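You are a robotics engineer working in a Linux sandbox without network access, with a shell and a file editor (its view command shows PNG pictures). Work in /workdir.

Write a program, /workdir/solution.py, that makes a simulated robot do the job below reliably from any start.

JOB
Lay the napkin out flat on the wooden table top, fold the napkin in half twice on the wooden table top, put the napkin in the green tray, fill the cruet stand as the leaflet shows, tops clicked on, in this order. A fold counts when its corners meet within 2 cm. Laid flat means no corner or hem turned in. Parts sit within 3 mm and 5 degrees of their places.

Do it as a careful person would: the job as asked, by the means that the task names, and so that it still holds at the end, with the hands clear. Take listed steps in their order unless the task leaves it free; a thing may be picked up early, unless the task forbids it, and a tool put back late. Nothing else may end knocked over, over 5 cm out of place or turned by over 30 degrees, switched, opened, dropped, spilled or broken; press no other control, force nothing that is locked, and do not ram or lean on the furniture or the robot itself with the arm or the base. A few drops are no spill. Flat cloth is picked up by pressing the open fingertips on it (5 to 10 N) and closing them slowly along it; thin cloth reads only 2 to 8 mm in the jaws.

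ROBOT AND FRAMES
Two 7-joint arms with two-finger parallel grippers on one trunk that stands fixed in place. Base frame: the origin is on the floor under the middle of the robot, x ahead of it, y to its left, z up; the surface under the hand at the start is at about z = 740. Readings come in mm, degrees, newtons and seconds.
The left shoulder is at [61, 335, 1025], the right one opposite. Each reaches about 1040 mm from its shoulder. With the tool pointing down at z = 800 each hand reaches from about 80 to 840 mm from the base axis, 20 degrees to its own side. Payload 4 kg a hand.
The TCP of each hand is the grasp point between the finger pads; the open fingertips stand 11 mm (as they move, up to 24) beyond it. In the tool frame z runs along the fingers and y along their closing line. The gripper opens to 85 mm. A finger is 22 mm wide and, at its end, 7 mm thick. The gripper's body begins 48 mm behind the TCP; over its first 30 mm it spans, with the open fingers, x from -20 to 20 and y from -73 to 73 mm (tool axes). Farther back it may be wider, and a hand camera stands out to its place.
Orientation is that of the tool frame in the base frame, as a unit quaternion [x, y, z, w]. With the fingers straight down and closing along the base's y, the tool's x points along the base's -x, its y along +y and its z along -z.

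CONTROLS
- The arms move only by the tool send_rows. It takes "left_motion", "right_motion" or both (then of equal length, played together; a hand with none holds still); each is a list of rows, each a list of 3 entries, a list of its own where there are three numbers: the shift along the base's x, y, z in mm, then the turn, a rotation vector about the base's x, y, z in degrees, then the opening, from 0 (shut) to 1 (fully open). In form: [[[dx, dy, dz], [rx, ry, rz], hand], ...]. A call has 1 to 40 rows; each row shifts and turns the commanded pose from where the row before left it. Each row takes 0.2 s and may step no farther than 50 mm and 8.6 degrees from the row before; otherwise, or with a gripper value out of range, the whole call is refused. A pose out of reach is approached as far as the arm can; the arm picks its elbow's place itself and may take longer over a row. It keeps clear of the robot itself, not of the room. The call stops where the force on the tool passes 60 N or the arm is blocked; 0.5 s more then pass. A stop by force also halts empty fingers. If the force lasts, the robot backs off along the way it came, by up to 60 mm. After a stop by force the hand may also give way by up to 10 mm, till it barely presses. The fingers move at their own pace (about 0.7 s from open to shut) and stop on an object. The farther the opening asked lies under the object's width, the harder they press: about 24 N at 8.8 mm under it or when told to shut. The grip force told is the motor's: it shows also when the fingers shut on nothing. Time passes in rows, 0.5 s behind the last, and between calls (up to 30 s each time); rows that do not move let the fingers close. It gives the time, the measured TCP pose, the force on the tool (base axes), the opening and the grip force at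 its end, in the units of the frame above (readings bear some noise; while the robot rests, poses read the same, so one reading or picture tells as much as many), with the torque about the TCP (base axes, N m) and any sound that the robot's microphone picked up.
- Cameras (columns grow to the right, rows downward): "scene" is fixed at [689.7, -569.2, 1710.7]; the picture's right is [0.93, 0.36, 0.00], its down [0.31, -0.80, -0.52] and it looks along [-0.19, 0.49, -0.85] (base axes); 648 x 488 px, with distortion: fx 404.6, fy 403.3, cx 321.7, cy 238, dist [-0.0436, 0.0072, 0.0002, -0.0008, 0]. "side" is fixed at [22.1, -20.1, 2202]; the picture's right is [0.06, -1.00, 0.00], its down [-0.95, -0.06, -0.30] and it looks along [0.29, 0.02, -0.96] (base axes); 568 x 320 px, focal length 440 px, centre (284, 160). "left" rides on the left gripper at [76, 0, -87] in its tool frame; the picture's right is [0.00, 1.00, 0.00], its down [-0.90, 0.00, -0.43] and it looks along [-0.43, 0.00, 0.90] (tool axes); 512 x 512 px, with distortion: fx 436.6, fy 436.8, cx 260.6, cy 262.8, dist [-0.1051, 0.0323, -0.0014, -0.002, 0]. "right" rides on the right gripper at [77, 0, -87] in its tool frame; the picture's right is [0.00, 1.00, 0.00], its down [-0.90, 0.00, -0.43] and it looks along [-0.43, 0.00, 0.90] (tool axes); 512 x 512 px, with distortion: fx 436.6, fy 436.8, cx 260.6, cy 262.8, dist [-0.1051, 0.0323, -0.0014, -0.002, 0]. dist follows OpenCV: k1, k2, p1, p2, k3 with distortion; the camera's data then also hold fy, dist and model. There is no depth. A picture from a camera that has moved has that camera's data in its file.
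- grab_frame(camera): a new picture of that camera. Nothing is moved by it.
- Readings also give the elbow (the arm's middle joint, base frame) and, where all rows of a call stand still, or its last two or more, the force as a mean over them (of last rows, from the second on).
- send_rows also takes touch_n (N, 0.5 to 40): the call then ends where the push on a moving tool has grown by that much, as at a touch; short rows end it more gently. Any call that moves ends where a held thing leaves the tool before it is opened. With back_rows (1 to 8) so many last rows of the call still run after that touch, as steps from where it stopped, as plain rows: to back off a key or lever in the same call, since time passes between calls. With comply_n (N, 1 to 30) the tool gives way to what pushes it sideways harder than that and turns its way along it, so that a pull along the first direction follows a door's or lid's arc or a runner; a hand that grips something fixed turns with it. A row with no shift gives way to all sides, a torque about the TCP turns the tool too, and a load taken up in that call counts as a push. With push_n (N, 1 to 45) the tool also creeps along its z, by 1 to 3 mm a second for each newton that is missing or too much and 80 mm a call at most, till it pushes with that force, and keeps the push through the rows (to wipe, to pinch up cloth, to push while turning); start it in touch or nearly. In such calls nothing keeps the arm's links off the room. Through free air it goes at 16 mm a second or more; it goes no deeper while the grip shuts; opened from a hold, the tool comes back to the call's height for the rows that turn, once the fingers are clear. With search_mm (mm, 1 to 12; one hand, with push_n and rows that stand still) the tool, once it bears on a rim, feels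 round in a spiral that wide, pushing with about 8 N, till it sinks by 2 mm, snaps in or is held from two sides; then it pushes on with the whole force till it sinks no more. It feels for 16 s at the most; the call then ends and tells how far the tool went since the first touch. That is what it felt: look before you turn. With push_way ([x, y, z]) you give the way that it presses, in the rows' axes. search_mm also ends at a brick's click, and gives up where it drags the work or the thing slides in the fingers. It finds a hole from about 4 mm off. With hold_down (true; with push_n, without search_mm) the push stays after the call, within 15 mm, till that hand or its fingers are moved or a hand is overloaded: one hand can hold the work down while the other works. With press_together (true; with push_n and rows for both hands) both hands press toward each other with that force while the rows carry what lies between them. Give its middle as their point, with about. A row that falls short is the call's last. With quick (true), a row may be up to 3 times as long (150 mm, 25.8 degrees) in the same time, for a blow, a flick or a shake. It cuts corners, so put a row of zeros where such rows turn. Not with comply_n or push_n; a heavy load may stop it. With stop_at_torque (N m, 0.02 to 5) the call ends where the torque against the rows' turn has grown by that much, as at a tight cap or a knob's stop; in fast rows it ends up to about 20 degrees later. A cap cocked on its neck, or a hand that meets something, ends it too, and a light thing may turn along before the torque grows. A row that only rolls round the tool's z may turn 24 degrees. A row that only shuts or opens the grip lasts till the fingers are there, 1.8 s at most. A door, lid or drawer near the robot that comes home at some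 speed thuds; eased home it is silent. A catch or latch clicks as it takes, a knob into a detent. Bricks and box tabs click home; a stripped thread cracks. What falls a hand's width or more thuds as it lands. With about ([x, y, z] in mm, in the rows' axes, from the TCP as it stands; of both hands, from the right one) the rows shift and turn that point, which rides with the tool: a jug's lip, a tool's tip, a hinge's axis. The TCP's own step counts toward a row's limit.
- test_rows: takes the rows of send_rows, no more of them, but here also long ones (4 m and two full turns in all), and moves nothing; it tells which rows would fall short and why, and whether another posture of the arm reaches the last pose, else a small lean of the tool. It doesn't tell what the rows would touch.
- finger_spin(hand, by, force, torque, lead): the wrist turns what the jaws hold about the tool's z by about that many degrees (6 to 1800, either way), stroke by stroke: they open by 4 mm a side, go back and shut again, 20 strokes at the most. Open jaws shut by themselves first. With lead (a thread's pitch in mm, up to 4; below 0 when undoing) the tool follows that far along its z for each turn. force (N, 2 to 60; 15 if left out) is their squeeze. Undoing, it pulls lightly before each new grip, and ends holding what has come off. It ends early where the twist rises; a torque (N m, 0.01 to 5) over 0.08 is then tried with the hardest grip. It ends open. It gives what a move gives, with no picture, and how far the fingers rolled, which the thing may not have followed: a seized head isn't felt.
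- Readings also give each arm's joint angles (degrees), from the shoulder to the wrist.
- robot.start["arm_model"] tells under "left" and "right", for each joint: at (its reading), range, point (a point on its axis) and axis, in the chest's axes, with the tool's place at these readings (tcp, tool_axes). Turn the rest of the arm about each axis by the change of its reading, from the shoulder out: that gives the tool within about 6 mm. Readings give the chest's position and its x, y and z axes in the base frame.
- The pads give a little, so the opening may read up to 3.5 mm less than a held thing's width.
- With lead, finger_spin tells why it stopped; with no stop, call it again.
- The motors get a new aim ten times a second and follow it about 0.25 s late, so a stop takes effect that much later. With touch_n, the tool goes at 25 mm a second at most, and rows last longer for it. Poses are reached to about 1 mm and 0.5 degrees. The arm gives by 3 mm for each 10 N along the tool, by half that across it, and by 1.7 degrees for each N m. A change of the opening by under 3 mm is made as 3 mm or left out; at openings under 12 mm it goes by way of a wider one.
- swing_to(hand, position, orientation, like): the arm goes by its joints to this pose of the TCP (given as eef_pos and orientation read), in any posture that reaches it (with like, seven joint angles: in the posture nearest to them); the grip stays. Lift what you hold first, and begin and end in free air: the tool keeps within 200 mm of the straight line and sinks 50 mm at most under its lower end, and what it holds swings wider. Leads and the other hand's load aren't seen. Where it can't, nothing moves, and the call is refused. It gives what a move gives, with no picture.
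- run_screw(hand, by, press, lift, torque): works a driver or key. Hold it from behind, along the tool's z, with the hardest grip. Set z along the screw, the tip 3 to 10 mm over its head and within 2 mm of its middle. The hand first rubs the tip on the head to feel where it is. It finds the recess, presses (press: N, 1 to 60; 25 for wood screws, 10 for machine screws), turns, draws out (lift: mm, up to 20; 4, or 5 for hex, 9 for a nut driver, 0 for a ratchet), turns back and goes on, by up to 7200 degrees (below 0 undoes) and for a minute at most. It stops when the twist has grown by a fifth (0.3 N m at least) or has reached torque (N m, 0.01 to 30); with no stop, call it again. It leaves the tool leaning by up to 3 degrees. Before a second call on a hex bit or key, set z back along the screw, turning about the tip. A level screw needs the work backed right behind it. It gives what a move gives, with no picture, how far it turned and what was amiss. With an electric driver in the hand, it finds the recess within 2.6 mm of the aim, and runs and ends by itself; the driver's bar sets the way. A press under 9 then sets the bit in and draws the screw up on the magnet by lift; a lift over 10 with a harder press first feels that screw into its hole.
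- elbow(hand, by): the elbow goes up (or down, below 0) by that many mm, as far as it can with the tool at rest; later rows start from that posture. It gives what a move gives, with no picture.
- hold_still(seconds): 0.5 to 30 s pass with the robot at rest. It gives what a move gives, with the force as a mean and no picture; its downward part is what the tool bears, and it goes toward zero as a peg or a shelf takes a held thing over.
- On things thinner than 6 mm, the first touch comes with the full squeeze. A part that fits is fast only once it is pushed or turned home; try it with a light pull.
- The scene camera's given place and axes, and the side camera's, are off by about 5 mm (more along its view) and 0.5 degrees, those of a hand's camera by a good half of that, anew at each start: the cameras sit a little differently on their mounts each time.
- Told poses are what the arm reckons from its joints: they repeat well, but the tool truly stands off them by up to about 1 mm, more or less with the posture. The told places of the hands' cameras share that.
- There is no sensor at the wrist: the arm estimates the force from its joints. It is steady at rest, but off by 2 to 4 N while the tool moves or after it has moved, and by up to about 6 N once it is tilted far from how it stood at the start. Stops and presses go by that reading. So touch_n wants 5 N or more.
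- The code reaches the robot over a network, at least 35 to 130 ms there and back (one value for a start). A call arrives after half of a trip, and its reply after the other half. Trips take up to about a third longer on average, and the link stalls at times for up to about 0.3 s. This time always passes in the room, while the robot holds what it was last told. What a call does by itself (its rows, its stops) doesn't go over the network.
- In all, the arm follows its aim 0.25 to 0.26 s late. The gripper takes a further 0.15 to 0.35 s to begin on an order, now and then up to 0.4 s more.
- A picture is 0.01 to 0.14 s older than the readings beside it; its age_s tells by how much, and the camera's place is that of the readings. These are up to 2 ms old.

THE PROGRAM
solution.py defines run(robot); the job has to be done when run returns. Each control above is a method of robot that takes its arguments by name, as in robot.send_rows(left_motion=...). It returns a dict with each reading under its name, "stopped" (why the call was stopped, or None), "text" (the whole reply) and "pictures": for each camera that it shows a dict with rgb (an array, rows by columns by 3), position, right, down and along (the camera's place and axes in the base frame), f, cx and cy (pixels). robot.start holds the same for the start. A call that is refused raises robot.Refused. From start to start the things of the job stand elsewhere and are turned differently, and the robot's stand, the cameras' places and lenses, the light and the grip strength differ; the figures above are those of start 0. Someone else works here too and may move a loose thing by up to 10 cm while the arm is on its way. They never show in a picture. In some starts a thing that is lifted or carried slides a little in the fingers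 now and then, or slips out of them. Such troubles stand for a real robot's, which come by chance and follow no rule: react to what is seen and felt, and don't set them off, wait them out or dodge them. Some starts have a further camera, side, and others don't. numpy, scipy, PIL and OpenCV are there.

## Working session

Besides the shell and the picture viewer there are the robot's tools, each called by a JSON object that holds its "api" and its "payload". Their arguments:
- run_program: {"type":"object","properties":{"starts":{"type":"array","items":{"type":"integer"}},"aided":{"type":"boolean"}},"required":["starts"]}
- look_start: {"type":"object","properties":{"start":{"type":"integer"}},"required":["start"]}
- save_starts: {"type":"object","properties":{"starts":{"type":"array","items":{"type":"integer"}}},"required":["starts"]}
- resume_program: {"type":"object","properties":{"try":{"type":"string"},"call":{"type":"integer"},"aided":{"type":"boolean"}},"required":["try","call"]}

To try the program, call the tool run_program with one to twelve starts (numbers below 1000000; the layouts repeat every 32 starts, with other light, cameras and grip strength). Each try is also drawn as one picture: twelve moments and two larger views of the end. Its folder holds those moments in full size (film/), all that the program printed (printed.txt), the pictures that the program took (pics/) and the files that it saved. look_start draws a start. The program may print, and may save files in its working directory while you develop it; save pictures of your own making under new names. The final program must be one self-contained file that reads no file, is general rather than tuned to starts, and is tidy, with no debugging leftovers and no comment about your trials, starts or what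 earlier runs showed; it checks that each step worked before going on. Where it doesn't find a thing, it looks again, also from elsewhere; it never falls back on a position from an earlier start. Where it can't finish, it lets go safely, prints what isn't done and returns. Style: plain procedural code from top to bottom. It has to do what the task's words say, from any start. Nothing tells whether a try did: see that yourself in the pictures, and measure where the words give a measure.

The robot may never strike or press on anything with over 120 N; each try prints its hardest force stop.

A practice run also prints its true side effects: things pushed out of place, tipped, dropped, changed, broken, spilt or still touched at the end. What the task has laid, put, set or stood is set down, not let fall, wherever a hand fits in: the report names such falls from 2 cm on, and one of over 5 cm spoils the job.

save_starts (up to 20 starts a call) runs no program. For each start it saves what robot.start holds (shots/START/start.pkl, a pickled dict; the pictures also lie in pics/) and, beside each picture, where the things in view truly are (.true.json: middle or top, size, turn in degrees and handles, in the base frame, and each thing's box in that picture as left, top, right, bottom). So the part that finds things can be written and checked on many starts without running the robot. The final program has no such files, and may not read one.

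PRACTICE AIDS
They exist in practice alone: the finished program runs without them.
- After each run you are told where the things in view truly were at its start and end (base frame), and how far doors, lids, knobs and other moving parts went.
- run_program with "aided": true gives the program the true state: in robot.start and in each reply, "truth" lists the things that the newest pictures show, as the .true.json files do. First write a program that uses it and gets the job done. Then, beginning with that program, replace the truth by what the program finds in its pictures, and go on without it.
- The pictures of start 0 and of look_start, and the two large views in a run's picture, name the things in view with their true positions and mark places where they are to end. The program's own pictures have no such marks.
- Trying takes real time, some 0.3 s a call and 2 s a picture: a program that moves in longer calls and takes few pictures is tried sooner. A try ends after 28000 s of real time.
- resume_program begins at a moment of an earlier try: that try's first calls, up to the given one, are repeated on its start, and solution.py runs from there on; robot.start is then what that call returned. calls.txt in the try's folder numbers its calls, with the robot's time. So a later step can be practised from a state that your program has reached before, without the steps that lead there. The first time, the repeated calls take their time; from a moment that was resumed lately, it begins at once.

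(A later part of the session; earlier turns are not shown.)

```bash
cd /workdir && cat dev/p3_find.py dev/p4_survey.py
```

```text
# ---------------------------------------------------------------- finding things

def strokes(*lines):
    """Places (radius, height, angle) on a round part; in each line one or more of the three run over a range."""
    return np.vstack([np.column_stack([np.linspace(*np.broadcast_to(value, 2), count) for value in line])
                      for *line, count in lines])


# How round parts look. Angles count from the side that faces the camera. Rings and flanks are edges;
# a cue is to show on its first places and not on its second.
FRONT, ROUND = (-70, 70), (0, 337.5)
LOOKS = {
    "cruet": {"rings": strokes((22.7, 29, FRONT, 9), (22.7, 59, FRONT, 9), (20, 4, FRONT, 6), (8.8, 108, ROUND, 16)),
              "flanks": strokes((22.7, (31, 56), 90, 5), (9.2, (90, 106), 90, 4), (20, (8, 24), 90, 2)),
              "label": (strokes((22.7, 32, FRONT, 7), (22.7, 56, FRONT, 7), (22.7, 44, (-80, 80), 5)),
                        strokes((22.7, 25, FRONT, 7), (22.7, 63, FRONT, 7), (25, (33, 54), 90, 3), (25, (33, 54), -90, 3)))},
    "shaker": {"rings": strokes((22.7, 27.5, FRONT, 9), (22.7, 45.5, FRONT, 9), (20, 4, FRONT, 6), (16.2, 72, ROUND, 16),
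                                (18.5, 57, FRONT, 6)),
               "flanks": strokes((22.7, (29, 43), 90, 4), (18.8, (60, 70), 90, 2), (20, (8, 24), 90, 3)),
               "label": (strokes((22.7, 30, FRONT, 7), (22.7, 43, FRONT, 7)),
                         strokes((25, (28, 44), 90, 3), (25, (28, 44), -90, 3), (22.7, -2, FRONT, 5), (22, 73, (110, 250), 5))),
               "grey": (strokes((18.8, 66, (-50, 50), 5)), strokes((22.7, 12, (-50, 50), 5)))},
    "top": {"rings": strokes((22.5, 12, (100, 260), 10), (22.5, 0, FRONT, 6)),
            "flanks": strokes((22.5, (3, 10), 90, 2)),
            "hole": (strokes((11.3, 16, (0, 348.75), 32), (0.7, 16, (0, 315), 8)),
                     strokes((5.7, 16, ROUND, 16), (16.5, 16, ROUND, 16)))},
    "pourer": {"rings": strokes((13, 12, FRONT, 8), (13, 0, FRONT, 8)),
               "flanks": strokes((13, (2, 14), 90, 4), ((4.0, 2.3), (23, 39), 90, 7)),
               "black": (strokes((13, 2, FRONT, 7), (13, 10, FRONT, 7)),
                         strokes((15, (2, 10), 90, 4), (15, (2, 10), -90, 4), (13, 14.5, FRONT, 7), (14, -2, FRONT, 7)))}}


def contrast(picture, name, sigma, inside, outside):
    layer = softened(picture, name, sigma)
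    return sample(layer, project(picture, inside)).mean(-1) - sample(layer, project(picture, outside)).mean(-1)


def resting(kind, values):
    """Feet and axes of parts that rest with (x, y) under their grip height, tilted so much toward a heading."""
    xy, toward, tilt = values[:, :2], np.radians(values[:, 2]), np.radians(np.clip(values[:, 3], 0, 122))
    radius = SHAPES[kind][0][0]
    gap = board_distance(xy)
    standing = tilt < 0.8
    outward = np.arctan2(board_distance(xy + [0, 1]) - gap, board_distance(xy + [1, 0]) - gap)
    propped = np.arctan2(BOARD[2], gap + radius) * (gap > 0) * (gap < radius - 2)
    toward, tilt = np.where(standing, outward, toward), np.where(standing, propped, np.maximum(tilt, 1.57 if kind == "pourer" else 1.43))
    axes = np.column_stack([np.sin(tilt) * np.cos(toward), np.sin(tilt) * np.sin(toward), np.cos(tilt)])
    downhill = np.column_stack([np.cos(tilt) * np.cos(toward), np.cos(tilt) * np.sin(toward), -np.sin(tilt)])
    feet = np.c_[xy, np.zeros(len(xy))] - axes * MIDDLE[kind]
    lowest = np.array([feet + axes * along + downhill * r for r, *ends in SHAPES[kind] for along in ends])
    floor = TABLE + BOARD[2] * (board_distance(lowest[..., :2]) < -2)
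    feet[:, 2] += np.where(standing & (gap < 0), TABLE + BOARD[2] - feet[:, 2], (floor - lowest[..., 2]).max(0))
    return feet, axes


def part_match(picture, name, feet, axes, sigma):
    """How well parts in the given poses match a picture, and how much of each the picture has in view."""
    looks = LOOKS[KINDS[name]]
    sideways = np.cross(axes, picture["position"] - feet)
    sideways /= np.linalg.norm(sideways, axis=1, keepdims=True) + 1e-9
    frames = np.stack([np.cross(sideways, axes), sideways, axes], 1)

    from_below = ((picture["position"] - feet) * axes).sum(1) < 0

    def placed(places):
        radius, angle = places[:, 0], np.radians(places[:, 2])
        front = radius * np.cos(angle) * np.where(from_below[:, None] & (places[:, 1] <= 0), -1, 1)
        return feet[:, None] + np.stack(np.broadcast_arrays(front, radius * np.sin(angle), places[:, 1]), -1) @ frames

    rings, flanks = looks["rings"], np.vstack([looks["flanks"], looks["flanks"] * [1, 1, -1]])
    points = placed(np.vstack([rings, flanks]))
    tangents = placed(np.vstack([rings + [0, 0, 3], flanks + [0, 1, 0]])) - points
    match = edge_match(picture, points, tangents, sigma).mean(1)
    for key, weight in (("label", 0.6), ("grey", 0.15), ("hole", 1.5), ("black", 0.6)):
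        if key in looks:
            match += weight * contrast(picture, name if key == "label" else key, sigma / 2, *map(placed, looks[key]))
    return match, sample(picture["clear"], project(picture, points)).mean(1) ** 4


def over_views(matches):
    """One score from the matches in several pictures, each counted as far as it has the thing in view."""
    match, weight = np.array(matches).transpose(1, 0, 2)
    return (match * weight).sum(0) / (weight.sum(0) + 0.15)


def on_table(points):
    """Whether points lie on the free table top, in front of the leaflet or beside it."""
    table = box_distance(points[..., :2] - state["board"]["foot"][:2] - TABLE_MIDDLE, TABLE_SIZE / 2) < 0
    behind = local(state["leaflet"], points)
    return table & ((behind[..., 0] < 0) | (np.abs(behind[..., 1]) > LEAFLET_WIDTH / 2))


def likely_places(picture, name):
    """Places on the table where the cue of a part is strongest."""
    kind = KINDS[name]
    size = int(radius_of(name) * picture["f"] / (picture["position"][2] - TABLE)) | 1
    layer = softened(picture, {"top": "hole", "pourer": "black"}.get(kind, name), 1.0) * picture["clear"]
    layer = cv2.blur(cv2.blur(layer, (size, size)), (size, size))
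    rows, columns = np.nonzero((layer == cv2.dilate(layer, np.ones((size, size)))) & (layer > 0.02))
    order = np.argsort(-layer[rows, columns])
    places = on_level(picture, np.vstack([np.c_[columns, rows][order], [0, 0]]), TABLE + 4 + MIDDLE[kind])[:-1]
    free = on_table(places)
    if kind in ("top", "pourer"):
        free &= sample(softened(picture, "checks", 3.0), project(picture, places)) < 0.3
        return list(places[free][:8, :2])
    return [place + depth * unit(place - picture["position"][:2]) for place in places[free][:3, :2] for depth in (0, 20)]


def find_part(pictures, name, places, avoid=()):
    """The best pose of a part near any of the places, clear of those to avoid, with its score."""
    kind = KINDS[name]
    tilts = {"top": [], "pourer": [90, 114]}.get(kind, [90])
    poses = [(0, 0)] + [(toward, tilt) for tilt in tilts for toward in range(0, 360, 20)]

    def score(values, sigma):
        feet, axes = resting(kind, values)
        marks = over_views([part_match(picture, name, feet, axes, sigma) for picture in pictures])
        for place, radius in avoid:
            marks -= np.linalg.norm(values[:, :2] - place[:2], axis=1) < radius
        return marks

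    around = np.mgrid[-2:3, -2:3].reshape(2, -1).T * radius_of(name) / 4
    places = [place for index, place in enumerate(places) if all(distance(place, other) > 7 for other in places[:index])]
    if not places:
        return []
    guesses = np.array([[(*(place + offset), *pose) for offset in around for pose in poses] for place in places])
    rough = score(guesses.reshape(-1, 4), 2.0).reshape(len(places), -1)
    spread = [2.5, 2.5, 8, 5 if kind == "pourer" else 1]
    fits = [best_fit(score, guesses[index][np.argsort(-rough[index])[:30]], spread) for index in np.argsort(-rough.max(1))[:4]]
    fits.sort(key=lambda fit: -fit[1])
    feet, axes = resting(kind, np.array([values for values, _ in fits]))
    return [{"foot": foot, "axis": axis, "score": mark} for foot, axis, (_, mark) in zip(feet, axes, fits)]


def outline(half_x, half_y, z, count=10):
    """Points round a level rectangle and the tangents there."""
    along = np.linspace(-0.9, 0.9, count)[:, None]
    sides = [([half_x * sign, 0, z] + along * [0, half_y, 0], [0, 1, 0]) for sign in (1, -1)]
    sides += [([0, half_y * sign, z] + along * [half_x, 0, 0], [1, 0, 0]) for sign in (1, -1)]
    return np.vstack([points for points, _ in sides]), np.repeat([tangent for _, tangent in sides], count, axis=0)


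def circles(centres, radius, z, count=16):
    spokes = np.c_[direction(np.arange(count) * 360 / count).T, np.zeros(count)]
    return (np.vstack([at_height(centre, z) + radius * spokes for centre in centres]),
            np.tile(np.cross(UP, spokes), (len(centres), 1)))


def find_flat(pictures, edges, guesses, spread, colour=None, level=lambda xy: TABLE):
    """The foot and yaw of a level thing with these edges (points, tangents, the way to its coloured side)."""
    def score(values, sigma):
        frames = turn(np.outer(values[:, 2], -UP))
        points = np.c_[values[:, :2], np.zeros(len(values)) + level(values[:, :2])][:, None] + edges[0] @ frames
        matches = []
        for picture in pictures:
            pixels = project(picture, points)
            match = edge_match(picture, points, edges[1] @ frames, sigma)
            clear = sample(picture["clear"], pixels) * (1 - sample(softened(picture, "checks", 3.0), pixels))
            if colour:
                inside, outside = (sample(softened(picture, colour, sigma), project(picture, points + side * edges[2] @ frames))
                                   for side in (sigma + 1, -sigma - 1))
                match += inside - outside
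            matches.append((match * clear, clear))
        match, clear = np.sum(matches, axis=0)
        return (match / (clear + 0.2)).mean(1)

    values, mark = best_fit(score, guesses, spread)
    return {"foot": at_height(values, level(values[:2])), "yaw": values[2], "score": mark}


def grid_about(point, reach, step, yaws):
    offsets = np.arange(-(reach // step) * step, reach + 1, step)
    return np.array([(point[0] + x, point[1] + y, yaw) for x in offsets for y in offsets for yaw in yaws])


def inward(points, tangents):
    across = np.cross(UP, tangents)
    return -across * np.sign((across * points).sum(1, keepdims=True))


def plan_view(pictures, name, middle, reach, z, cell):
    """A cue as seen from straight above, and the places of its cells."""
    offsets = np.arange(-reach, reach + 1, cell)
    places = np.stack(np.meshgrid(middle[0] + offsets, middle[1] + offsets, [z], indexing="ij"), -1)[:, :, 0]
    pixels = [project(picture, places) for picture in pictures]
    clear = [sample(picture["clear"], pixel) for picture, pixel in zip(pictures, pixels)]
    total = sum(sample(softened(picture, name, 1.0), pixel) * seen for picture, pixel, seen in zip(pictures, pixels, clear))
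    return total / (sum(clear) + 1e-3), places


def find_patch(pictures, colour, size, z, near, reach, yaws):
    """A level rectangle of one colour on the wood, within reach of a point."""
    layer, places = plan_view(pictures, colour, near, reach + 250, z, 5)
    inner, outer = (ndimage.uniform_filter(layer, (size[:2] + margin) // 5) for margin in (0, 60))
    fit = (2.2 * inner - 1.5 * outer) * (np.abs(places[..., :2] - near).max(-1) <= reach)
    middle = places.reshape(-1, 3)[np.argmax(fit)]
    edges = outline(size[0] / 2, size[1] / 2, z - TABLE)
    return find_flat(pictures, (*edges, inward(*edges)), grid_about(middle, 25, 5, yaws), [3, 3, 1.5], colour)


def find_leaflet(pictures):
    lean = np.array([np.sin(np.radians(LEAFLET_LEAN)), 0, np.cos(np.radians(LEAFLET_LEAN))])
    marks = [((0, y, 2), (0, 1, 0), (1, 0, 0)) for y in np.linspace(-200, 200, 20)]
    marks += [(lean * up + [0, side * LEAFLET_WIDTH / 2, 0], lean, (0, -side, 0)) for side in (1, -1) for up in range(10, 110, 15)]
    guesses = grid_about(state["board"]["foot"] + [215, 205, 0], 64, 8, range(-16, 17, 4))
    return find_flat(pictures, np.array(marks, float).transpose(1, 0, 2), guesses, [4, 4, 1.5], "grey")


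def stand_level(xy):
    """The height of the stand's foot, on the board, propped on its edge or on the table."""
    return TABLE + np.interp(board_distance(xy), [0, 65, 75], [BOARD[2], BOARD[2] / 2, 0])


def find_stand(pictures, guesses):
    wells = circles(np.mgrid[-1:2:2, -1:2:2].reshape(2, -1).T * WELL_SPACING / 2, WELL_RADIUS, STAND[2])
    edges = [np.vstack(pair) for pair in zip(outline(STAND[0] / 2, STAND[1] / 2, STAND[2], 8), wells)]
    return find_flat(pictures, edges, guesses, [3, 3, 2], level=stand_level)


def search_stand(pictures):
    brown, places = plan_view(pictures, "stand", state["board"]["foot"], 450, TABLE + STAND[2], 6)
    checks = plan_view(pictures, "checks", state["board"]["foot"], 450, TABLE + STAND[2], 6)[0]
    share = ndimage.uniform_filter(brown * (checks < 0.2) * on_table(places), 18)
    peaks = (share == ndimage.maximum_filter(share, 15)) & (share > 0.5 * share.max())
    return max((find_stand(pictures, grid_about(place, 42, 7, range(0, 90, 9))) for place in places[peaks][:4]),
               key=lambda stand: stand["score"])


# ---------------------------------------------------------------- keeping track of things

# The least score at which a thing counts as seen.
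SURE = {"cruet": 0.4, "shaker": 0.42, "top": 0.62, "pourer": 0.5, "stand": 0.16}
# Places over the table, from the board's middle, from which the right camera looks for things.
VIEWPOINTS = [(40, -220), (40, 120), (-90, -60), (190, -120), (-90, -330), (20, 330), (190, -380)]
REST = {"left": np.array([480.0, 400.0, 1050.0]), "right": np.array([480.0, -430.0, 1050.0])}


def rest(hand):
    state["grip"][hand] = FULL_OPENING
    travel(hand, REST[hand], tool_axes(0.0))
    if reading(hand, "joint angles")[1] < 0 and position(hand)[2] > 1000:
        pose = {"position": REST[hand].tolist(), "orientation": Rotation.from_matrix(tool_axes(0.0)).as_quat().tolist()}
        state["reply"] = state["robot"].swing_to(hand=hand, **pose, like=[0, 20, 0, 80, 0, 80, 0])


def view_from(hand, xy, away=490.0, yaw=None):
    """A picture of a place on the table, from as nearly straight above as the arm allows."""
    state["grip"][hand] = FULL_OPENING
    outward = direction(bearing(hand, xy))
    for tilt in sorted(range(-45, 46, 5), key=abs):
        camera = at_height(xy + outward * away * np.sin(np.radians(tilt)), TABLE + away * np.cos(np.radians(tilt)))
        pose = looking_down(camera, heading(outward) if yaw is None else yaw, -outward * tilt)
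        if comfortable(hand, *pose) and hand_room([pose], FULL_OPENING) > 20 and not travel(hand, *pose):
            break
    return look(hand)


def look_closely(point, yaw, ignore=(), load=None):
    """A picture of a point from the nearest that has room, with the camera on the side `yaw` if it can be."""
    poses = []
    for swing in sorted(range(-180, 180, 30), key=abs):
        for away in (170, 230):
            axes = tool_axes(yaw + swing)
            for _ in range(3):
                axes = eased("right", point - axes @ [-40, 0, away], axes)[1]
            pose = point - axes @ [-40, 0, away], axes
            if comfortable("right", *pose):
                poses.append((min(hand_room([pose], state["grip"]["right"], ignore, load), 20), pose))
    for _, pose in sorted(poses, key=lambda entry: -entry[0])[:6]:
        stopped = travel("right", *pose, ignore=ignore, load=load)
        if stopped != OUT_OF_REACH:
            if stopped and load is not None:
                raise Lost
            return look("right")
    raise Unfinished("a thing lies out of the right hand's reach")


def sightings(pictures, name):
    """The places where the pictures show a loose part of this name's kind, the surest first."""
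    places = [middle_of(name)[:2]] if name in state else []
    places += [place for picture in pictures for place in likely_places(picture, name)]
    avoid = [(state["stand"]["foot"], STAND[0] / 2)] if "stand" in state else []
    found = []
    for part in find_part(pictures, name, places, avoid):
        part["middle"] = part["foot"] + part["axis"] * MIDDLE[KINDS[name]]
        if part["score"] > SURE[KINDS[name]] and all(distance(part["middle"], other["middle"]) > 16 for other in found):
            found.append(part)
    return found


def twin_of(name):
    return next((other for other in KINDS if other != name and KINDS[other] == KINDS[name] and name.split()[1] == other.split()[1]
                 and KINDS[name] in ("top", "pourer")), None)


def note_parts(pictures):
    """Notes where the pictures show the parts that are still loose."""
    loose = [name for name in KINDS if name not in state["placed"]]
    for name in loose:
        twins = [other for other in loose if other in (name, twin_of(name))]
        if name == twins[0]:
            found = sightings(pictures, name)
            for other in twins:
                state.pop(other, None)
            state.update(zip(twins, found))


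def note_stand(stand):
    """Keeps the count of the wells as the stand is seen anew."""
    if "stand" in state:
        stand["yaw"] = state["stand"]["yaw"] + wrap(stand["yaw"] - state["stand"]["yaw"], 90)
    state["stand"] = stand
    for name in state["placed"]:
        state[name] = {"foot": seat_of(name), "axis": UP}


def survey(wanted=(), pictures=()):
    """Looks over the table, and on from other places as long as a wanted thing is missing."""
    pictures = list(pictures)
    for count, offset in enumerate(VIEWPOINTS, 1):
        pictures.append(view_from("right", state["board"]["foot"][:2] + offset))
        if count >= 2:
            stand = search_stand(pictures)
            if stand["score"] > SURE["stand"]:
                note_stand(stand)
            note_parts(pictures)
            if all(name in state for name in wanted):
                return pictures
    raise Unfinished("not found: " + ", ".join(name for name in wanted if name not in state))


def first_look():
    """Finds the board, the tray and the leaflet from high above, then all the loose things."""
    follow(path_to({"left": (np.array([450.0, 200.0, 1200.0]), tool_axes(bearing("left", [450, 200]))),
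                    "right": (np.array([450.0, -450.0, 1200.0]), tool_axes(bearing("right", [450, -450])))}))
    for hand in HANDS:
        raise_elbow(hand)
    pictures = []
    for x, left, right in ((570, 130, -500), (600, 230, -380), (570, 40, -600)):
        follow(path_to({"left": looking_down(np.array([x, left, 1400.0])), "right": looking_down(np.array([x, right, 1400.0]))}))
        pictures += [look(hand) for hand in HANDS]
        state["board"] = find_patch(pictures, "grey", BOARD, TABLE + BOARD[2], np.array([500, -375]), 200, (-4, 0, 4))
        near = state["board"]["foot"][:2] + [-80, 610]
        state["tray"] = find_patch(pictures, "tray", TRAY, TABLE + TRAY[2] - 2, near, 150, range(-30, 31, 5))
        state["leaflet"] = find_leaflet(pictures)
        if all(state[name]["score"] > 0.45 for name in ("board", "tray", "leaflet")):
            break
    else:
        raise Unfinished("the board, the tray or the leaflet was not found")
    rest("left")
    survey((), pictures)


def locate(name, yaw):
    """Fixes the place of a loose part from close by; searches for it if it is no longer where it was."""
    state["grip"]["right"] = FULL_OPENING
    for _ in range(5):
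        if name not in state:
            survey([name])
        expected, twin = middle_of(name), twin_of(name)
        found = sightings([look_closely(expected, yaw)], name)
        if twin in state and len(found) == 1 and distance(found[0]["middle"], middle_of(twin)) < 12 < distance(found[0]["middle"], expected):
            found = []
        if not found:
            del state[name]
            continue
        found.sort(key=lambda part: distance(part["middle"], expected))
        state[name] = found[0]
        if len(found) > 1 and twin and twin not in state["placed"]:
            state[twin] = found[1]
        if distance(found[0]["middle"], expected) < 35:
            return
    raise Unfinished(f"the {name} was not found")


def locate_stand(yaw, ignore=(), load=None):
    """Fixes the stand's place from close by; with a load in the hand it only notes a clear change."""
    for _ in range(4):
        expected = state["stand"]
        pictures = [look_closely(expected["foot"] + UP * (STAND[2] + 40 * bool(state["placed"])), yaw, ignore, load)]
        stand = find_stand(pictures, grid_about(expected["foot"], 8, 4, expected["yaw"] + np.arange(-4, 5, 4)))
        wider = find_stand(pictures, grid_about(expected["foot"], 112, 7, range(0, 90, 9))) if stand["score"] < 0.22 else stand
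        if wider["score"] > max(stand["score"] + 0.05, SURE["stand"]):
            note_stand(wider)
        elif stand["score"] > SURE["stand"] or load is not None:
            if load is None:
                note_stand(stand)
            return
        else:
            survey()
            yaw += 60
    raise Unfinished("the stand was not found")
```

```bash
cd /workdir && cat dev/p5_parts.py dev/p8_job.py dev/xlib.py dev/x5.py dev/x7base.py dev/x7.sh dev/show.sh dev/mock2.py
```

```text
# ---------------------------------------------------------------- handling the parts

# The leaflet, seen from above: oil, cheese, chili and vinegar stand anticlockwise in the wells.
WELLS = {"oil cruet": 0, "cheese shaker": 1, "chili shaker": 2, "vinegar cruet": 3}
CAPS = {"first pourer": "oil cruet", "second pourer": "vinegar cruet", "first top": "cheese shaker", "second top": "chili shaker"}
# Where the fingers cross a part's axis, how far their tips pass it, and how deep the part goes into its place.
GRIP = {"cruet": (56.0, 10.0), "shaker": (46.0, 10.0), "pourer": (9.0, 7.0), "top": (8.0, 5.5)}
SINKS = {"cruet": 21.0, "shaker": 21.0, "pourer": 10.0, "top": 10.0}


def seat_of(name):
    """Where the foot of a part belongs."""
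    if name in CAPS:
        return seat_of(CAPS[name]) + UP * (height_of(CAPS[name]) - SINKS[KINDS[name]])
    stand = state["stand"]
    well = stand["foot"][:2] + direction(stand["yaw"] + 45 + 90 * WELLS[name]) * WELL_SPACING / np.sqrt(2)
    return at_height(well, stand["foot"][2] + STAND[2] - SINKS[KINDS[name]])


def tilt_of(axis):
    return np.degrees(np.arccos(np.clip(axis[2], -1, 1)))


def ways_to_take(axis, to_set_upright):
    """Orientations of the hand that close squarely on a part, with how awkward each is."""
    toward, tilt = heading(axis), tilt_of(axis)
    if tilt < 45:
        tipped = turn(unit(np.cross(UP, axis)) * tilt)
        return [(abs(pitch) / 2, tipped @ tool_axes(yaw, direction(yaw) * pitch))
                for yaw in range(0, 360, 15) for pitch in (0, 10, -10, 20, -20, 30, -30)]
    if to_set_upright:
        return [((tilt - lean) / 15, tool_axes(yaw, -direction(toward) * lean))
                for yaw in (toward, toward + 180) for lean in (0, 15, 30, 45, 60) if tilt - lean < 100]
    return [(abs(pitch) / 6 + abs(roll) / 2, turn(axis * roll) @ tool_axes(yaw, direction(yaw) * pitch))
            for yaw in (toward, toward + 180) for pitch in (0, 15, -15, 30, -30) for roll in (0, 8, -8, 16, -16)]


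def as_held(name, part, point, axes):
    """A part in the frame of the hand that has closed on it, with balls that cover it."""
    foot, axis = (part["foot"] - point) @ axes * [1, 0, 1], unit(part["axis"] @ axes * [1, 0, 1])
    load = [(*(foot + axis * along), radius) for radius, low, high in SHAPES[KINDS[name]]
            for along in np.linspace(low + min(radius, high - low) / 2, high - 3, 4)]
    return {"name": name, "foot": foot, "axis": axis, "load": np.array(load)}


def pose_to_put(held, foot, yaw, lying=False):
    """The hand's pose that has the held part's foot at a point, upright or lying."""
    pitch = np.degrees(np.arctan2(held["axis"][0], -held["axis"][2]))
    axes = tool_axes(yaw, direction(yaw) * (pitch - lying * np.copysign(90, pitch)))
    return foot - axes @ held["foot"], axes


def yaws_to_seat(held):
    """The yaws at which the hand has room to set the held part in its place, the best first."""
    name, plans = held["name"], []
    for yaw in range(0, 360, 15):
        point, axes = pose_to_put(held, seat_of(name), yaw)
        poses = [(point + UP * up, axes) for up in (0, 30, 70)]
        if all(comfortable("right", *pose) for pose in poses):
            room = hand_room(poses, 2 * radius_of(name) + 12, [name, CAPS.get(name)])
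            plans += [(abs(wrap(yaw - bearing("right", point))) / 40 - min(room, 12), yaw)] * (room > 0)
    return [yaw for _, yaw in sorted(plans)]


def plan_grasps(name, part, to_set_upright):
    """Poses and openings that take a part, those with the most room about first."""
    along, past = GRIP[KINDS[name]]
    width = 2 * radius_of(name)
    to_turn_up = to_set_upright and tilt_of(part["axis"]) > 45
    plans = []
    for awkward, axes in ways_to_take(part["axis"], to_set_upright):
        point = part["foot"] + part["axis"] * along + axes[:, 2] * (past - fingertip_reach(width))
        if not comfortable("right", point, axes) or to_turn_up and len(yaws_to_seat(as_held(name, part, point, axes))) < 2:
            continue
        swing = abs(wrap(yaw_and_lean(axes)[0] - bearing("right", point)))
        options = []
        for spare in (22, 11):
            lift = max(2.0 - min(floor_room(point, axes, width), floor_room(point, axes, width + spare)), 0)
            poses = [eased("right", point + UP * (lift + up), axes) for up in (0, 20, 50, 100)]
            room = hand_room(poses, width + spare, [name])
            if room > (2 if to_turn_up else -3) and lift < 9:
                options.append((awkward + swing / 40 + 1.5 * lift - min(room, 10) - spare / 4, poses[0], width + spare))
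        plans += sorted(options, key=lambda plan: plan[0])[:1]
    return [plan[1:] for plan in sorted(plans, key=lambda plan: plan[0])]


def take(name, to_set_upright):
    """Closes the hand on a part and lifts it a little. Returns how it sits in the hand, or None if it is not to be had."""
    part = state[name]
    top = max(part["foot"][2], (part["foot"] + part["axis"] * height_of(name))[2]) + radius_of(name) * np.hypot(*part["axis"][:2])
    for (point, axes), width in plan_grasps(name, part, to_set_upright)[:6]:
        state["grip"]["right"] = width
        above = eased("right", at_height(point, max(top + 36, point[2] + 25)), axes)
        if not travel("right", *above) and in_reach(path_to({"right": (point, axes)})):
            break
    else:
        return None
    if move("right", point + UP * 14, axes, speed=10) or move("right", point, axes, speed=5, touch_n=9):
        if position("right")[2] > point[2] + 3:
            raise Lost
    set_grip(["right"], [0])
    if not -(11 if KINDS[name] == "pourer" else 4.5) < opening("right") - 2 * radius_of(name) < 2.5:
        raise Lost
    held = state["held"] = as_held(name, part, position("right"), orientation("right"))
    carry_on(shift(["right"], UP * 18, 8))
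    return held


def carry_on(stopped):
    """Ends the carrying of a thing that is no longer in the hand, or has run into something."""
    if stopped or opening("right") < 12:
        raise Lost


def let_go(held):
    del state["held"]
    set_grip(["right"], [2 * radius_of(held["name"]) + 12])
    withdraw("right", 55)


def put_down(held, point, axes):
    """Sets the held part down with the hand at a pose; False if the arm cannot get there."""
    name = held["name"]
    stopped = travel("right", point + UP * 18, axes, 35, [name], held["load"])
    if stopped == OUT_OF_REACH:
        return False
    carry_on(stopped)
    move("right", point - UP * 7, speed=4, touch_n=6)
    point, axes = position("right"), orientation("right")
    state[name] = {"foot": point + axes @ held["foot"], "axis": axes @ held["axis"]}
    let_go(held)
    return True


def set_aside(held, clear_of_work=None):
    """Puts the held part down in a free place: a bottle upright if the grip allows it, else as it was taken."""
    name = held["name"]
    lying = tilt_of(state[name]["axis"]) > 45 and (name in CAPS or held["axis"][2] > -0.8)
    radius = height_of(name) / 2 + 8 if lying else radius_of(name)
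    for spot in free_spots(middle_of(name), radius, [name], clear_of_work and clear_of_work + radius)[:400:4]:
        for yaw in yaw_and_lean(orientation("right"))[0] + np.array([0, 45, -45, 90, -90]):
            axis = pose_to_put(held, spot, yaw, lying)[1] @ held["axis"]
            pose = pose_to_put(held, spot + lying * (UP * radius_of(name) - axis * height_of(name) / 2), yaw, lying)
            if comfortable("right", *pose) and hand_room([pose], 2 * radius_of(name) + 12, [name]) > 5 and put_down(held, *pose):
                return
    raise Unfinished(f"there is no free place for the {name}")


def lay_ready(held):
    """Lays the held part where, and the way round that, the hand can take it to set it upright."""
    name = held["name"]
    for spot in free_spots(state["board"]["foot"] + [-20, 230, 0], height_of(name) / 2 + 8, [name])[:600:20]:
        for toward in sorted(range(-180, 180, 20), key=lambda toward: abs(wrap(toward - bearing("right", spot) + 100))):
            axis = at_height(direction(toward), 0)
            part = {"foot": spot + UP * radius_of(name) - axis * height_of(name) / 2, "axis": axis}
            pose = pose_to_put(held, part["foot"], toward + 180 * (held["axis"][0] < 0), lying=True)
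            if comfortable("right", *pose) and len(plan_grasps(name, part, True)) > 1 and put_down(held, *pose):
                return
    set_aside(held)
    raise Unfinished(f"there is no room to set the {name} upright")


def pick_up(name, to_set_upright):
    """Takes a loose part; one that lies badly for being set upright is first laid ready."""
    for _ in range(3):
        if name not in state:
            survey([name])
        plans = plan_grasps(name, state[name], False)
        locate(name, yaw_and_lean(plans[0][0][1])[0] if plans else bearing("right", middle_of(name)))
        held = take(name, to_set_upright)
        if held:
            return held
        held = to_set_upright and tilt_of(state[name]["axis"]) > 45 and take(name, False)
        if not held:
            break
        lay_ready(held)
    raise Unfinished(f"the hand cannot get at the {name}")


def foot_height(held):
    return (position("right") + orientation("right") @ held["foot"])[2]


def hover_over_seat(held, offset):
    """Brings the held part just over its place. Returns the hand's yaw there, or None."""
    name = held["name"]
    for yaw in yaws_to_seat(held)[:6]:
        entry = seat_of(name) + offset + UP * SINKS[KINDS[name]]
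        stopped = travel("right", *pose_to_put(held, entry + UP * 28, yaw), 30, [name], held["load"])
        if stopped != OUT_OF_REACH:
            carry_on(stopped)
            if in_reach(path_to({"right": pose_to_put(held, seat_of(name), yaw)})):
                carry_on(move("right", *pose_to_put(held, entry + UP * 8, yaw), speed=10))
                return yaw
    return None


def fit_in(held):
    """Lowers the held part into its well or onto its bottle; it lets go only when the part is in."""
    name = held["name"]
    sinks = SINKS[KINDS[name]]
    for attempt in range(3):
        locate_stand((yaws_to_seat(held) + [0])[0], [name], held["load"])
        seat, offset = seat_of(name), at_height(direction(180 * attempt) * 2.5 * (attempt > 0), 0)
        yaw = hover_over_seat(held, offset)
        if yaw is None:
            break
        move("right", *pose_to_put(held, seat + offset - UP * 5, yaw), speed=4, touch_n=7)
        if foot_height(held) > seat[2] + 0.25 * sinks and opening("right") > 12:
            set_grip(["right"], [state["grip"]["right"]] * 5, push_n=10, search_mm=5, push_way=[0, 0, -1])
        carry_on(None)
        if -4 < foot_height(held) - seat[2] < 0.35 * sinks:
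            return let_go(held)
        carry_on(shift(["right"], UP * 40, 10))
    raise Lost


def press_home(name):
    """Presses a pourer or top with the fingertips until it clicks."""
    seat, clicks = seat_of(name), state["clicks"]
    point = seat + UP * (SHAPES[KINDS[name]][0][2] + fingertip_reach(14))
    options = [eased("right", point, tool_axes(yaw))[1] for yaw in bearing("right", seat) + np.arange(-90, 91, 15)]
    options.sort(key=lambda axes: -hand_room([(point, axes)], 14, [name, CAPS[name]]))
    state["grip"]["right"] = 14.0
    if all(travel("right", point + UP * 40, axes) for axes in options):
        raise Unfinished(f"the hand cannot get at the {name} to press it on")
    move("right", point + UP * 8, speed=10)
    move("right", point - UP * 5, speed=4, touch_n=6)
    for force in (25, 35, 44):
        if state["clicks"] == clicks and abs(position("right")[2] - point[2]) < 16:
            set_grip(["right"], [14] * 6, push_n=force)
    withdraw("right", 55)


def recover():
    """After a miss or a slip: sets down what the hand still has, lifts it and looks over the table anew."""
    if "held" in state and abs(opening("right") - 2 * radius_of(state["held"]["name"])) < 10:
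        try:
            set_aside(state["held"])
        except (Lost, Unfinished):
            shift(["right"], UP * (TABLE + 20 - position("right")[2]), 5, touch_n=6)
    state.pop("held", None)
    set_grip(["right"], [min(max(opening("right") + 12, 50), FULL_OPENING)])
    withdraw("right", 60, 15)
    state["reply"] = state["robot"].hold_still(seconds=1.5)
    survey()


def persist(step, *arguments):
    for _ in range(5):
        try:
            return step(*arguments)
        except Lost:
            recover()
    raise Unfinished(f"{step.__name__.replace('_', ' ')} failed again and again")


def mount(name):
    held = pick_up(name, True)
    clicks = state["clicks"]
    fit_in(held)
    state["placed"].append(name)
    state[name] = {"foot": seat_of(name), "axis": UP}
    if name in CAPS and state["clicks"] == clicks:
        press_home(name)
    locate_stand(yaw_and_lean(orientation("right"))[0])


def in_work_area(name):
    part = state[name]
    ends = np.array([part["foot"], part["foot"] + part["axis"] * height_of(name)])
    return outside_work_area(ends[:, :2]).min() < radius_of(name) + (45 if ends[:, 2].max() > TABLE + 60 else 12)


def park_part(name):
    if name in state and in_work_area(name):
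        set_aside(pick_up(name, False), 50)


def stand_is_parked():
    stand = state["stand"]
    corners = stand["foot"][:2] + direction(stand["yaw"] + 45 + np.arange(4) * 90).T * STAND[0] / np.sqrt(2)
    level = board_distance(stand["foot"][:2]) < -25 or board_distance(corners).min() > 2 and board_distance(stand["foot"][:2]) > 68
    return level and outside_work_area(corners).min() > 5 and 355 < distance(stand["foot"], SHOULDER["right"]) < 560


def park_stand():
    """Takes the stand by two opposite wells and sets it level, clear of the work area."""
    for _ in range(3):
        point = state["stand"]["foot"] + UP * 31
        poses = [eased("right", point, tool_axes(state["stand"]["yaw"] + 45 + 90 * quarter)) for quarter in range(4)]
        poses = [pose for pose in poses if comfortable("right", *pose)]
        axes = max(poses, key=lambda pose: min(hand_room([pose], FULL_OPENING, ["stand"]), 12)
                   - abs(wrap(yaw_and_lean(pose[1])[0] - bearing("right", point))) / 40)[1]
        state["grip"]["right"] = FULL_OPENING
        locate_stand(yaw_and_lean(axes)[0])
        if stand_is_parked():
            return
        stand = state["stand"]
        yaw = stand["yaw"] + 45 + 90 * round((yaw_and_lean(axes)[0] - stand["yaw"] - 45) / 90)
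        point, axes = eased("right", stand["foot"] + UP * 31, tool_axes(yaw))
        point = at_height(point - 20 * axes[:, 2], point[2])
        if travel("right", point + UP * 35, axes):
            raise Lost
        move("right", point + UP * 12, speed=10)
        move("right", point, speed=5, touch_n=8)
        if position("right")[2] > point[2] + 4:
            raise Lost
        set_grip(["right"], [0])
        if abs(opening("right") - 50.5) > 4:
            raise Lost
        hold = position("right")[2] - stand["foot"][2]
        load = np.array([(x, y, hold - 16, 15) for x in range(-80, 81, 16) for y in range(-80, 81, 16) if abs(x) + abs(y) <= 80], float)
< truncated lines 316-412 >
...picture']; o=np.arange(-200,200,1.0); mid=(shape['outline'].min(0)+shape['outline'].max(0))/2; P=np.stack(np.meshgrid(mid[0]-o,mid[1]-o,[741.],indexing='ij'),-1)[:,:,0]
    im=cv2.remap(p['rgb'][:,:,::-1].copy(),project(p,P).astype(np.float32),None,cv2.INTER_CUBIC); px=lambda q:(int(round(mid[1]-q[1]+200)),int(round(mid[0]-q[0]+200)))
    for q in shape['outline'][::5]: cv2.circle(im,px(q),0,(255,255,0),-1)
    for i,q in enumerate(shape['truth'].get('own_corners',[])): cv2.putText(im,str(i),px(q),0,0.45,(255,0,0),2); cv2.circle(im,px(q),2,(255,0,0),-1)
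    for a,b,col in marks: cv2.line(im,px(a),px(b),col,2)
    cv2.putText(im,tag,(4,392),0,0.6,(0,255,255),2); cv2.imwrite(shape['file'],im)
def a_see(shape,*a):
    T=true_of('napkin'); t=shape['truth']=T[0] if T else {}; c,sides,stray=measure(shape); shape['file']='n'+X['file'][1:4]+'.png'; X['shape']=shape
    C=np.array(t.get('own_corners',np.zeros((4,3)))); d=lambda i,j:round(distance(C[i],C[j])); D=sorted(d(i,j) for i in range(4) for j in range(i))
    shape['tag']=f"{t.get('lies_open')} "+(f"gap {D[-1]}" if D[-1]<60 else f"gaps {D[0]},{D[1]}" if D[1]<60 else '')+f" st{stray:.0f}"; plan_png(shape,shape['tag'])
    log('  SEE',shape['file'],shape['tag'],'sides',sides.round(),'z',C[:,2]-740,'top',t.get('top_z'),'mid',c.mean(0).round())
def a_pinch(r,poses,width,*a):
    log('  pinch',r,width,*(f"{h[0]} yaw {yaw_and_lean(p[1])[0]:.0f} lean {np.linalg.norm(yaw_and_lean(p[1])[1]):.0f} o{opening(h)}" for h,p in poses.items()))
    if 'shape' in X: plan_png(X['shape'],X['shape']['tag'],[((p[0]+p[1][:,2]*24-p[1][:,1]*width/2),(p[0]+p[1][:,2]*24+p[1][:,1]*width/2),(0,255,0) if h=='left' else (255,0,255)) for h,p in poses.items()])
def a_corners(r,*a): log('  corners',*(f"{k['score']:.2f}{k['red']}:{np.argmin(D)}/{D.min():.0f}".replace(', ','') for k in r[:5] for D in [np.linalg.norm(np.array(X['shape']['truth'].get('own_corners',np.zeros((4,3))))[:,:2]-k['point'],axis=1)]))
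def a_lay(r,start,end,floor,hang,angle,span,turns):
    log('  laid',start.round(),end.round(),f'span {span:.0f}',*(f"{h[0]} o{opening(h)} err {np.linalg.norm(position(h)-pair_at(end,floor+6,angle,span,turns)[h][0]):.0f}" for h in turns))
def napkin_traces():
    for n in('spread','smooth','fetch_napkin','fold_first','fold_second','put_in_tray','uncover_stand'): trace(n)
    trace('see_napkin',a_see); trace('pinch',a_pinch); trace('true_corners',a_corners); trace('lay_down',a_lay)

def resumed(robot,board,tray,leaflet):
    r=robot.hold_still(seconds=0.5); robot.start.update({k:v for k,v in r.items() if k not in robot.start})
    robot.start.setdefault('arm_model',{'left':{'axis':[[0,0,-1]]*7,'tool_axes':[[0,0,-1]]*3},'right':{'axis':[[0,0,1]]*7,'tool_axes':[[0,0,-1]]*3}})
    xinit(robot); napkin_traces(); state['reply']=r
    for k,v in (('board',board),('tray',tray),('leaflet',leaflet)): state[k]={'foot':np.array([v[0],v[1],740.]),'yaw':v[2]}
def peek(tag,cams=('scene',)):
    for c in cams: X['tag']=tag+'-'+c; state['robot'].grab_frame(camera=c)
    T=true_of('napkin')
    if T: C=np.array(T[0]['own_corners']); log('  PEEK',tag,X['file'][:4],(C-[0,0,740]).astype(int).tolist(),'top',T[0]['top_z'],[opening(h) for h in HANDS])
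def before(name,f):
    g=globals()[name]; globals()[name]=lambda *a,**k:(f(),g(*a,**k))[1]
def after(name,f):
    g=globals()[name]; globals()[name]=lambda *a,**k:(g(*a,**k),f())[0]
def job():
    first_look(); clear_work_area(); log('middle',work_middle())
    corners=fold_first(lay_flat()); log('fold1',corners is not None)
    corners=fold_second(measure(X['shape'])[0]); log('fold2',corners is not None)
    log('tray',put_in_tray(measure(X['shape'])[0]))
def run(robot):
    xinit(robot); napkin_traces(); guarded(job); guarded(rest,'left')
def own():
    return np.array(true_of('napkin')[0]['own_corners'])
def xpinch(poses,widths,ways,press,force,rows):
    hands=list(poses)
    come_over(poses,max(widths.values()),50)
    state['grip'].update(widths)
    follow(path_to({h:(p+UP*6,a) for h,(p,a) in poses.items()},8),touch_n=12)
    z=[0.,0.,0.]
    send({h+'_motion':[[z,z,widths[h]/85]]*7 for h in hands},push_n=press)
    send({h+'_motion':[[[*(ways[h]*widths[h]/2/rows).tolist(),0.],z,float(w)/85] for w in np.linspace(widths[h],0,rows+1)[1:]] for h in hands},push_n=force)
    state['grip'].update({h:0. for h in hands})
    shift(hands,UP*12,10)
    log('  xpinch',*(f"{h[0]} yaw {yaw_and_lean(p[1])[0]:.0f} lean {np.linalg.norm(yaw_and_lean(p[1])[1]):.0f} o{opening(h)}" for h,p in poses.items()))
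def xfold2(shape,insets=(22,22),widths=(50,50),press=8,force=7,rows=5,end=125,yaws=None,ways=None):
    c=measure(shape)[0]; middle=np.array([work_middle()[0],c.mean(0)[1]])
    L,R=hem_middle(shape['picture'],c[2],c[3]),hem_middle(shape['picture'],c[0],c[1]); u=unit(L-R)
    log('  mids',L,c[2:4].mean(0),R,c[:2].mean(0))
    L,R=L-u*insets[0],R+u*insets[1]; mid,span,angle=(L+R)/2,distance(L,R),heading(u)
    start,end=middle-[145,0],middle+[end,0]
    _,turns=plan_pair([(mid,TABLE,angle),(start,TABLE+165,90),(end,TABLE,90)],span,yaws or dict.fromkeys(HANDS,(0,180)),max(widths))
    xpinch(pair_at(mid,TABLE,angle,span,turns),dict(zip(HANDS,widths)),ways or dict.fromkeys(HANDS,np.zeros(2)),press,force,rows)
    peek('pinch',('right',))
    follow(route([pair_at(mid+unit(start-end)*30,TABLE+170,angle,span,turns)],20))
    span*=1.02
    follow(route([pair_at(start,TABLE+165,90,span,turns)],25))
    lay_down(start,end,TABLE,135,90,span,turns)
    clear_off()
    s=see_napkin(middle+[45,0]); log('  own',(own()-[0,0,740]).astype(int).tolist()); return s
def run(robot):
    resumed(robot,(425,-425,0),(331,219,0),(660,-259,-3)); guarded(job)
    print(''.join(l for l in open('log.txt') if not l.startswith('    c')))
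def xtent(shape,insets=(14,24),widths=(38,36),lift=80,press=6,force=5,end=125,pitch=(12,12)):
    c=measure(shape)[0]; middle=np.array([work_middle()[0],c.mean(0)[1]])
    L,R=hem_middle(shape['picture'],c[2],c[3]),hem_middle(shape['picture'],c[0],c[1]); u=unit(L-R); whole=distance(L,R)-insets[0]
    L,R0,R=L-u*insets[0],R,R+u*insets[1]; span,angle=distance(L,R),heading(u)
    turns={'left':(0,-pitch[0],0),'right':(180,-pitch[1],0)}
    pose=lambda h,p,z:pair_at(p,z,angle,0,turns)[h]
    xpinch({'left':pose('left',L,TABLE)},{'left':widths[0]},{'left':np.zeros(2)},8,7,5); peek('p1',('left',))
    L2=R0+u*np.sqrt(whole**2-(lift+10)**2)
    follow(route([{'left':pose('left',L2,TABLE+lift)}],15)); peek('tent',('left',))
    P=pose('right',R,TABLE); log('  gap',gap_between({'left':(position('left'),orientation('left')),'right':P},40),gap_between({'left':(position('left'),orientation('left')),'right':(P[0]+UP*50,P[1])},40))
    state['grip']['right']=widths[1]; O=(P[0]+UP*50-at_height(u,0)*40,P[1])
    follow(route([{'right':(O[0]+UP*60,O[1])},{'right':O}],42)); peek('over',('right',))
    follow(route([{'right':(P[0]+UP*30,P[1])}],15))
    follow(path_to({'right':(P[0]+UP*6,P[1])},8),touch_n=12); set_grip(['right'],[widths[1]]*5,push_n=press)
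    slide_fingers({'right':np.zeros(2)},np.linspace(widths[1],0,6)[1:],force); shift(['right'],UP*12,10); peek('p2',('right',))
    start,end=middle-[145,0],middle+[end,0]; mid=(L+R)/2
    follow(route([pair_at(mid-u*10,TABLE+lift+10,angle,span-3,turns),pair_at(mid+unit(start-end)*30,TABLE+170,angle,span,turns)],20))
    span*=1.02
    follow(route([pair_at(start,TABLE+165,90,span,turns)],25))
    lay_down(start,end,TABLE,135,90,span,turns)
    clear_off()
    s=see_napkin(middle+[45,0]); log('  own',(own()-[0,0,740]).astype(int).tolist()); return s
def lay_down_peek(start,end,floor,hang,angle,span,turns):
    shares=np.linspace(0,1,int(distance(start,end)/13)); peek('hang',('left','right'))
    for part in np.array_split(shares,4):
        follow(route([pair_at(start+(end-start)*s,floor+6+hang*(1-s**1.6),angle,span,turns) for s in part])); peek('lay',('right',))
    peek('laid',('left',))
def xhover(shape,insets=(13,14),widths=(38,54),lift=85,hover=4,end=125,pitch=(8,22,8),deeper=8,rows=6,regrip=0,press=0,off=0,drag=0,dragn=4):
    c=measure(shape)[0]; middle=np.array([work_middle()[0],c.mean(0)[1]])
    L,R=hem_middle(shape['picture'],c[2],c[3]),hem_middle(shape['picture'],c[0],c[1]); u=unit(L-R); whole=distance(L,R)-insets[0]
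    L,R0,R=L-u*insets[0],R,R+u*insets[1]; span,angle=distance(L,R),heading(u)
    turns={'left':(0,-pitch[0],0),'right':(180,-pitch[1],0)}
    pose=lambda h,p,z,w=0:pair_at(p,z,angle,0,turns,fingertip_reach(w))[h]
    xpinch({'left':pose('left',L,TABLE)},{'left':widths[0]},{'left':np.zeros(2)},8,7,5)
    L2=R0+u*np.sqrt(whole**2-(lift+10)**2)
    follow(route([{'left':pose('left',L2,TABLE+lift)}],15)); peek('tent',('left',))
    R=R-[off,0]; P=pose('right',R,TABLE+hover,widths[1]); log('  gap',gap_between({'left':(position('left'),orientation('left')),'right':P},40))
    state['grip']['right']=widths[1]; O=(P[0]+UP*50-at_height(u,0)*40,P[1])
    follow(route([{'right':(O[0]+UP*60,O[1])},{'right':O}],42))
    follow(route([{'right':(P[0]+UP*25,P[1])},{'right':P}],12)); peek('over',('right',))
    W=np.linspace(widths[1],0,rows+1); state['grip']['right']=0.
    if press: state['grip']['right']=widths[1]; set_grip(['right'],[widths[1]]*5,push_n=press); slide_fingers({'right':np.zeros(2)},W[1:],press-1); shift(['right'],UP*12,10); peek('p2',('right',))
    else: send({'right_motion':[[(P[1][:,2]*(fingertip_reach(a)-fingertip_reach(b))).tolist(),[0.,0.,0.],float(b)/85] for a,b in zip(W,W[1:])]+[[[0.,0.,0.],[0.,0.,0.],0.]]*3}); peek('p2',('right',))
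    if regrip:
        set_grip(['right'],[16]); move('right',position('right')-P[1][:,2]*regrip,speed=6); set_grip(['right'],[0]); peek('p2b',('right',))
    turns['right']=(180,-pitch[2],0)
    old=globals()['pair_at']
    def tilted(middle,z,*a,**k):
        P=old(middle,z,*a,**k)
        d=min(deeper,max(z-TABLE-6,0)); P['right']=(P['right'][0]-[deeper-d,0,d],P['right'][1]); return P
    globals()['pair_at']=tilted
    start,end=middle-[145,0],middle+[end,0]; mid=(L+R)/2
    follow(route([pair_at(mid-u*10,TABLE+lift+10,angle,span-3,turns),pair_at(mid+unit(start-end)*30,TABLE+170,angle,span,turns)],20))
    span*=1.02
    follow(route([pair_at(start,TABLE+165,90,span,turns)],25)); peek('hang',('right',))
    lay_down(start,end,TABLE,135,90,span,turns); globals()['pair_at']=old; peek('laid',('right',))
    if drag:
        set_grip(HANDS,[0]*4,push_n=dragn); follow({h:[(position(h)+[k*drag/8,0,0],orientation(h)) for k in range(1,9)] for h in HANDS},push_n=dragn); peek('laid2',('right',))
    clear_off()
    s=see_napkin(middle+[45,0]); log('  own',(own()-[0,0,740]).astype(int).tolist()); return s
#!/bin/bash
# x7.sh 'python body of job()'
cd /workdir; (cat dev/x7base.py; echo "def job():"; echo "$1" | sed 's/^/    /') > dev/x7.py; dev/build.sh x7
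#!/bin/bash
cd /workdir; R=$(ls -d runs/* | tail -1); python3 dev/mont.py view/a.png 5 0.7 $R/x*over*.png $R/x*p2*.png $R/x*hang*.png $R/x*laid*.png $(ls $R/n*.png | tail -1)
import sys
src=open('/workdir/dev/mock.py').read().split('ORIG={k')[0]; exec(src)
np.set_printoptions(suppress=True,linewidth=200,precision=0)
class R2(Robot):
    def send_rows(s,**k):
        hs=[h for h in HANDS if h+'_motion' in k]
        for i in range(len(k[hs[0]+'_motion'])):
            for h in hs:
                d,r,o=k[h+'_motion'][i]; assert np.linalg.norm(d)<=50.01 and np.linalg.norm(r)<=8.6,(d,r)
                s.P[h]=s.P[h]+d; s.A[h]=turn(r)@s.A[h]; s.o[h]=max(o*85,1.9)
                w,q=arm_shape(h,s.P[h],s.A[h]); sw=abs(wrap(yaw_and_lean(s.A[h])[0]-bearing(h,s.P[h])))
                M=s.M; M['reach']=max(M['reach'],w); M['near']=min(M['near'],w); M['q2']=min(M['q2'],q); M['swing']=max(M['swing'],sw); rm=hand_room([(s.P[h],s.A[h])],s.o[h],s.ign); M['at']=(h[0],s.P[h].round().tolist()) if rm<M['room'] else M['at']; M['room']=min(M['room'],rm)
                if s.P[h][2]<800: M['lean']=max(M['lean'],np.linalg.norm(yaw_and_lean(s.A[h])[1]))
            s.M['gap']=min(s.M['gap'],gap_between({h:(s.P[h],s.A[h]) for h in HANDS},max(s.o.values()))); s.t+=0.2
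        s.t+=0.6; return s.reply()
def stage(R,name,f,*a):
    R.ign=['tray'] if name=='tr' else []; R.M=dict(at=0,reach=0,near=999,q2=99,swing=0,room=99,gap=999,lean=0); t=R.t; t0=time.time(); f(*a); M=R.M
    bad=[f'{k}{M[k]:.0f}' for k,b in(('reach',M['reach']>724),('near',M['near']<250),('q2',M['q2']<6),('swing',M['swing']>148),('room',M['room']<1),('gap',M['gap']<38),('lean',M['lean']>19)) if b]
    return f"{name}[{R.t-t:.0f}s {' '.join(bad)}{M['at'] if M['room']<1 else ''}{TURNS[-1] if name in('tr','f2','s0') and TURNS else ''}]"
def square(m,a,b): return np.array([m+[-a,-b],m+[a,-b],m+[a,b],m+[-a,b]],float)
def shape_of(C):
    L=np.vstack([np.linspace(a,b,200,endpoint=False) for a,b in zip(C,np.roll(C,-1,0))]); g=np.stack(np.meshgrid(np.arange(C[:,0].min(),C[:,0].max(),2),np.arange(C[:,1].min(),C[:,1].max(),2)),-1).reshape(-1,2)
    return {'outline':L,'cells':g,'depth':np.array([cv2.pointPolygonTest(C.astype(np.float32),q.tolist(),True) for q in g]),'picture':None}
def see(place,z=0):
    rest('right'); view_from('left',place-[15,0],yaw=0.0); return shape_of(square(place,78,78))
TURNS=[]; _pa=pinch
def _p(poses,*a):
    TURNS.append(''.join(f" {h[0]}{yaw_and_lean(p[1])[0]:.0f}/{np.linalg.norm(yaw_and_lean(p[1])[1]):.0f}" for h,p in poses.items())); return _pa(poses,*a)
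G['pinch']=_p; G['see_napkin']=see; G['look']=lambda h:None
for n in (map(int,sys.argv[1:]) if len(sys.argv)>1 else range(32)):
    R=R2(n); state.clear(); state.update(robot=R,reply=R.start,grip={h:85. for h in HANDS},cameras={},placed=[],clicks=0,random=np.random.default_rng(0))
    for k in('board','tray','leaflet'): state[k]=R.T[k]
    for h in HANDS: R.P[h]=REST[h].copy(); R.A[h]=tool_axes(0)
    state['reply']=R.reply(); m=work_middle(); out=[]; t0=time.time()
    stage(R,'',see,m); C=square(m,156,156)
    def corner(i,C): return {'point':C[i],'hems':np.array([unit(C[(i+1)%4]-C[i]),unit(C[i-1]-C[i])]),'red':[(0,1),(0,0),(1,0),(1,1)][i],'score':0.7}
    nk=np.array([t for t in truth(n) if t['name']=='napkin'][0]['own_corners'])[:,:2]
    first=[{'point':nk[2],'hems':direction(np.array([160,250])).T,'red':(1,1),'score':.6},{'point':nk[3],'hems':direction(np.array([-12,78])).T,'red':(1,0),'score':.6}]
    for tag,K in(('s0',first),('s-',[corner(3,C),corner(0,C)]),('s+',[corner(1,C),corner(2,C)])):
        G['true_corners']=lambda *a:K; out.append(stage(R,tag,lambda:(spread(shape_of(C if tag!='s0' else square(nk.mean(0),50,50)),0) or out.append('NOHOLD'),see(m))))
    out.append(stage(R,'sm',lambda:(smooth(shape_of(square(m,148,145)),square(m,148,145)),see(m))))
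    out.append(stage(R,'f1',fold_first,C))
    out.append(stage(R,'f2',fold_second,square(m+[0,45],156,78)))
    out.append(stage(R,'tr',put_in_tray,square(m+[50,45],78,78)))
    print(n,m,*out,f'{time.time()-t0:.0f}s',flush=True)
```

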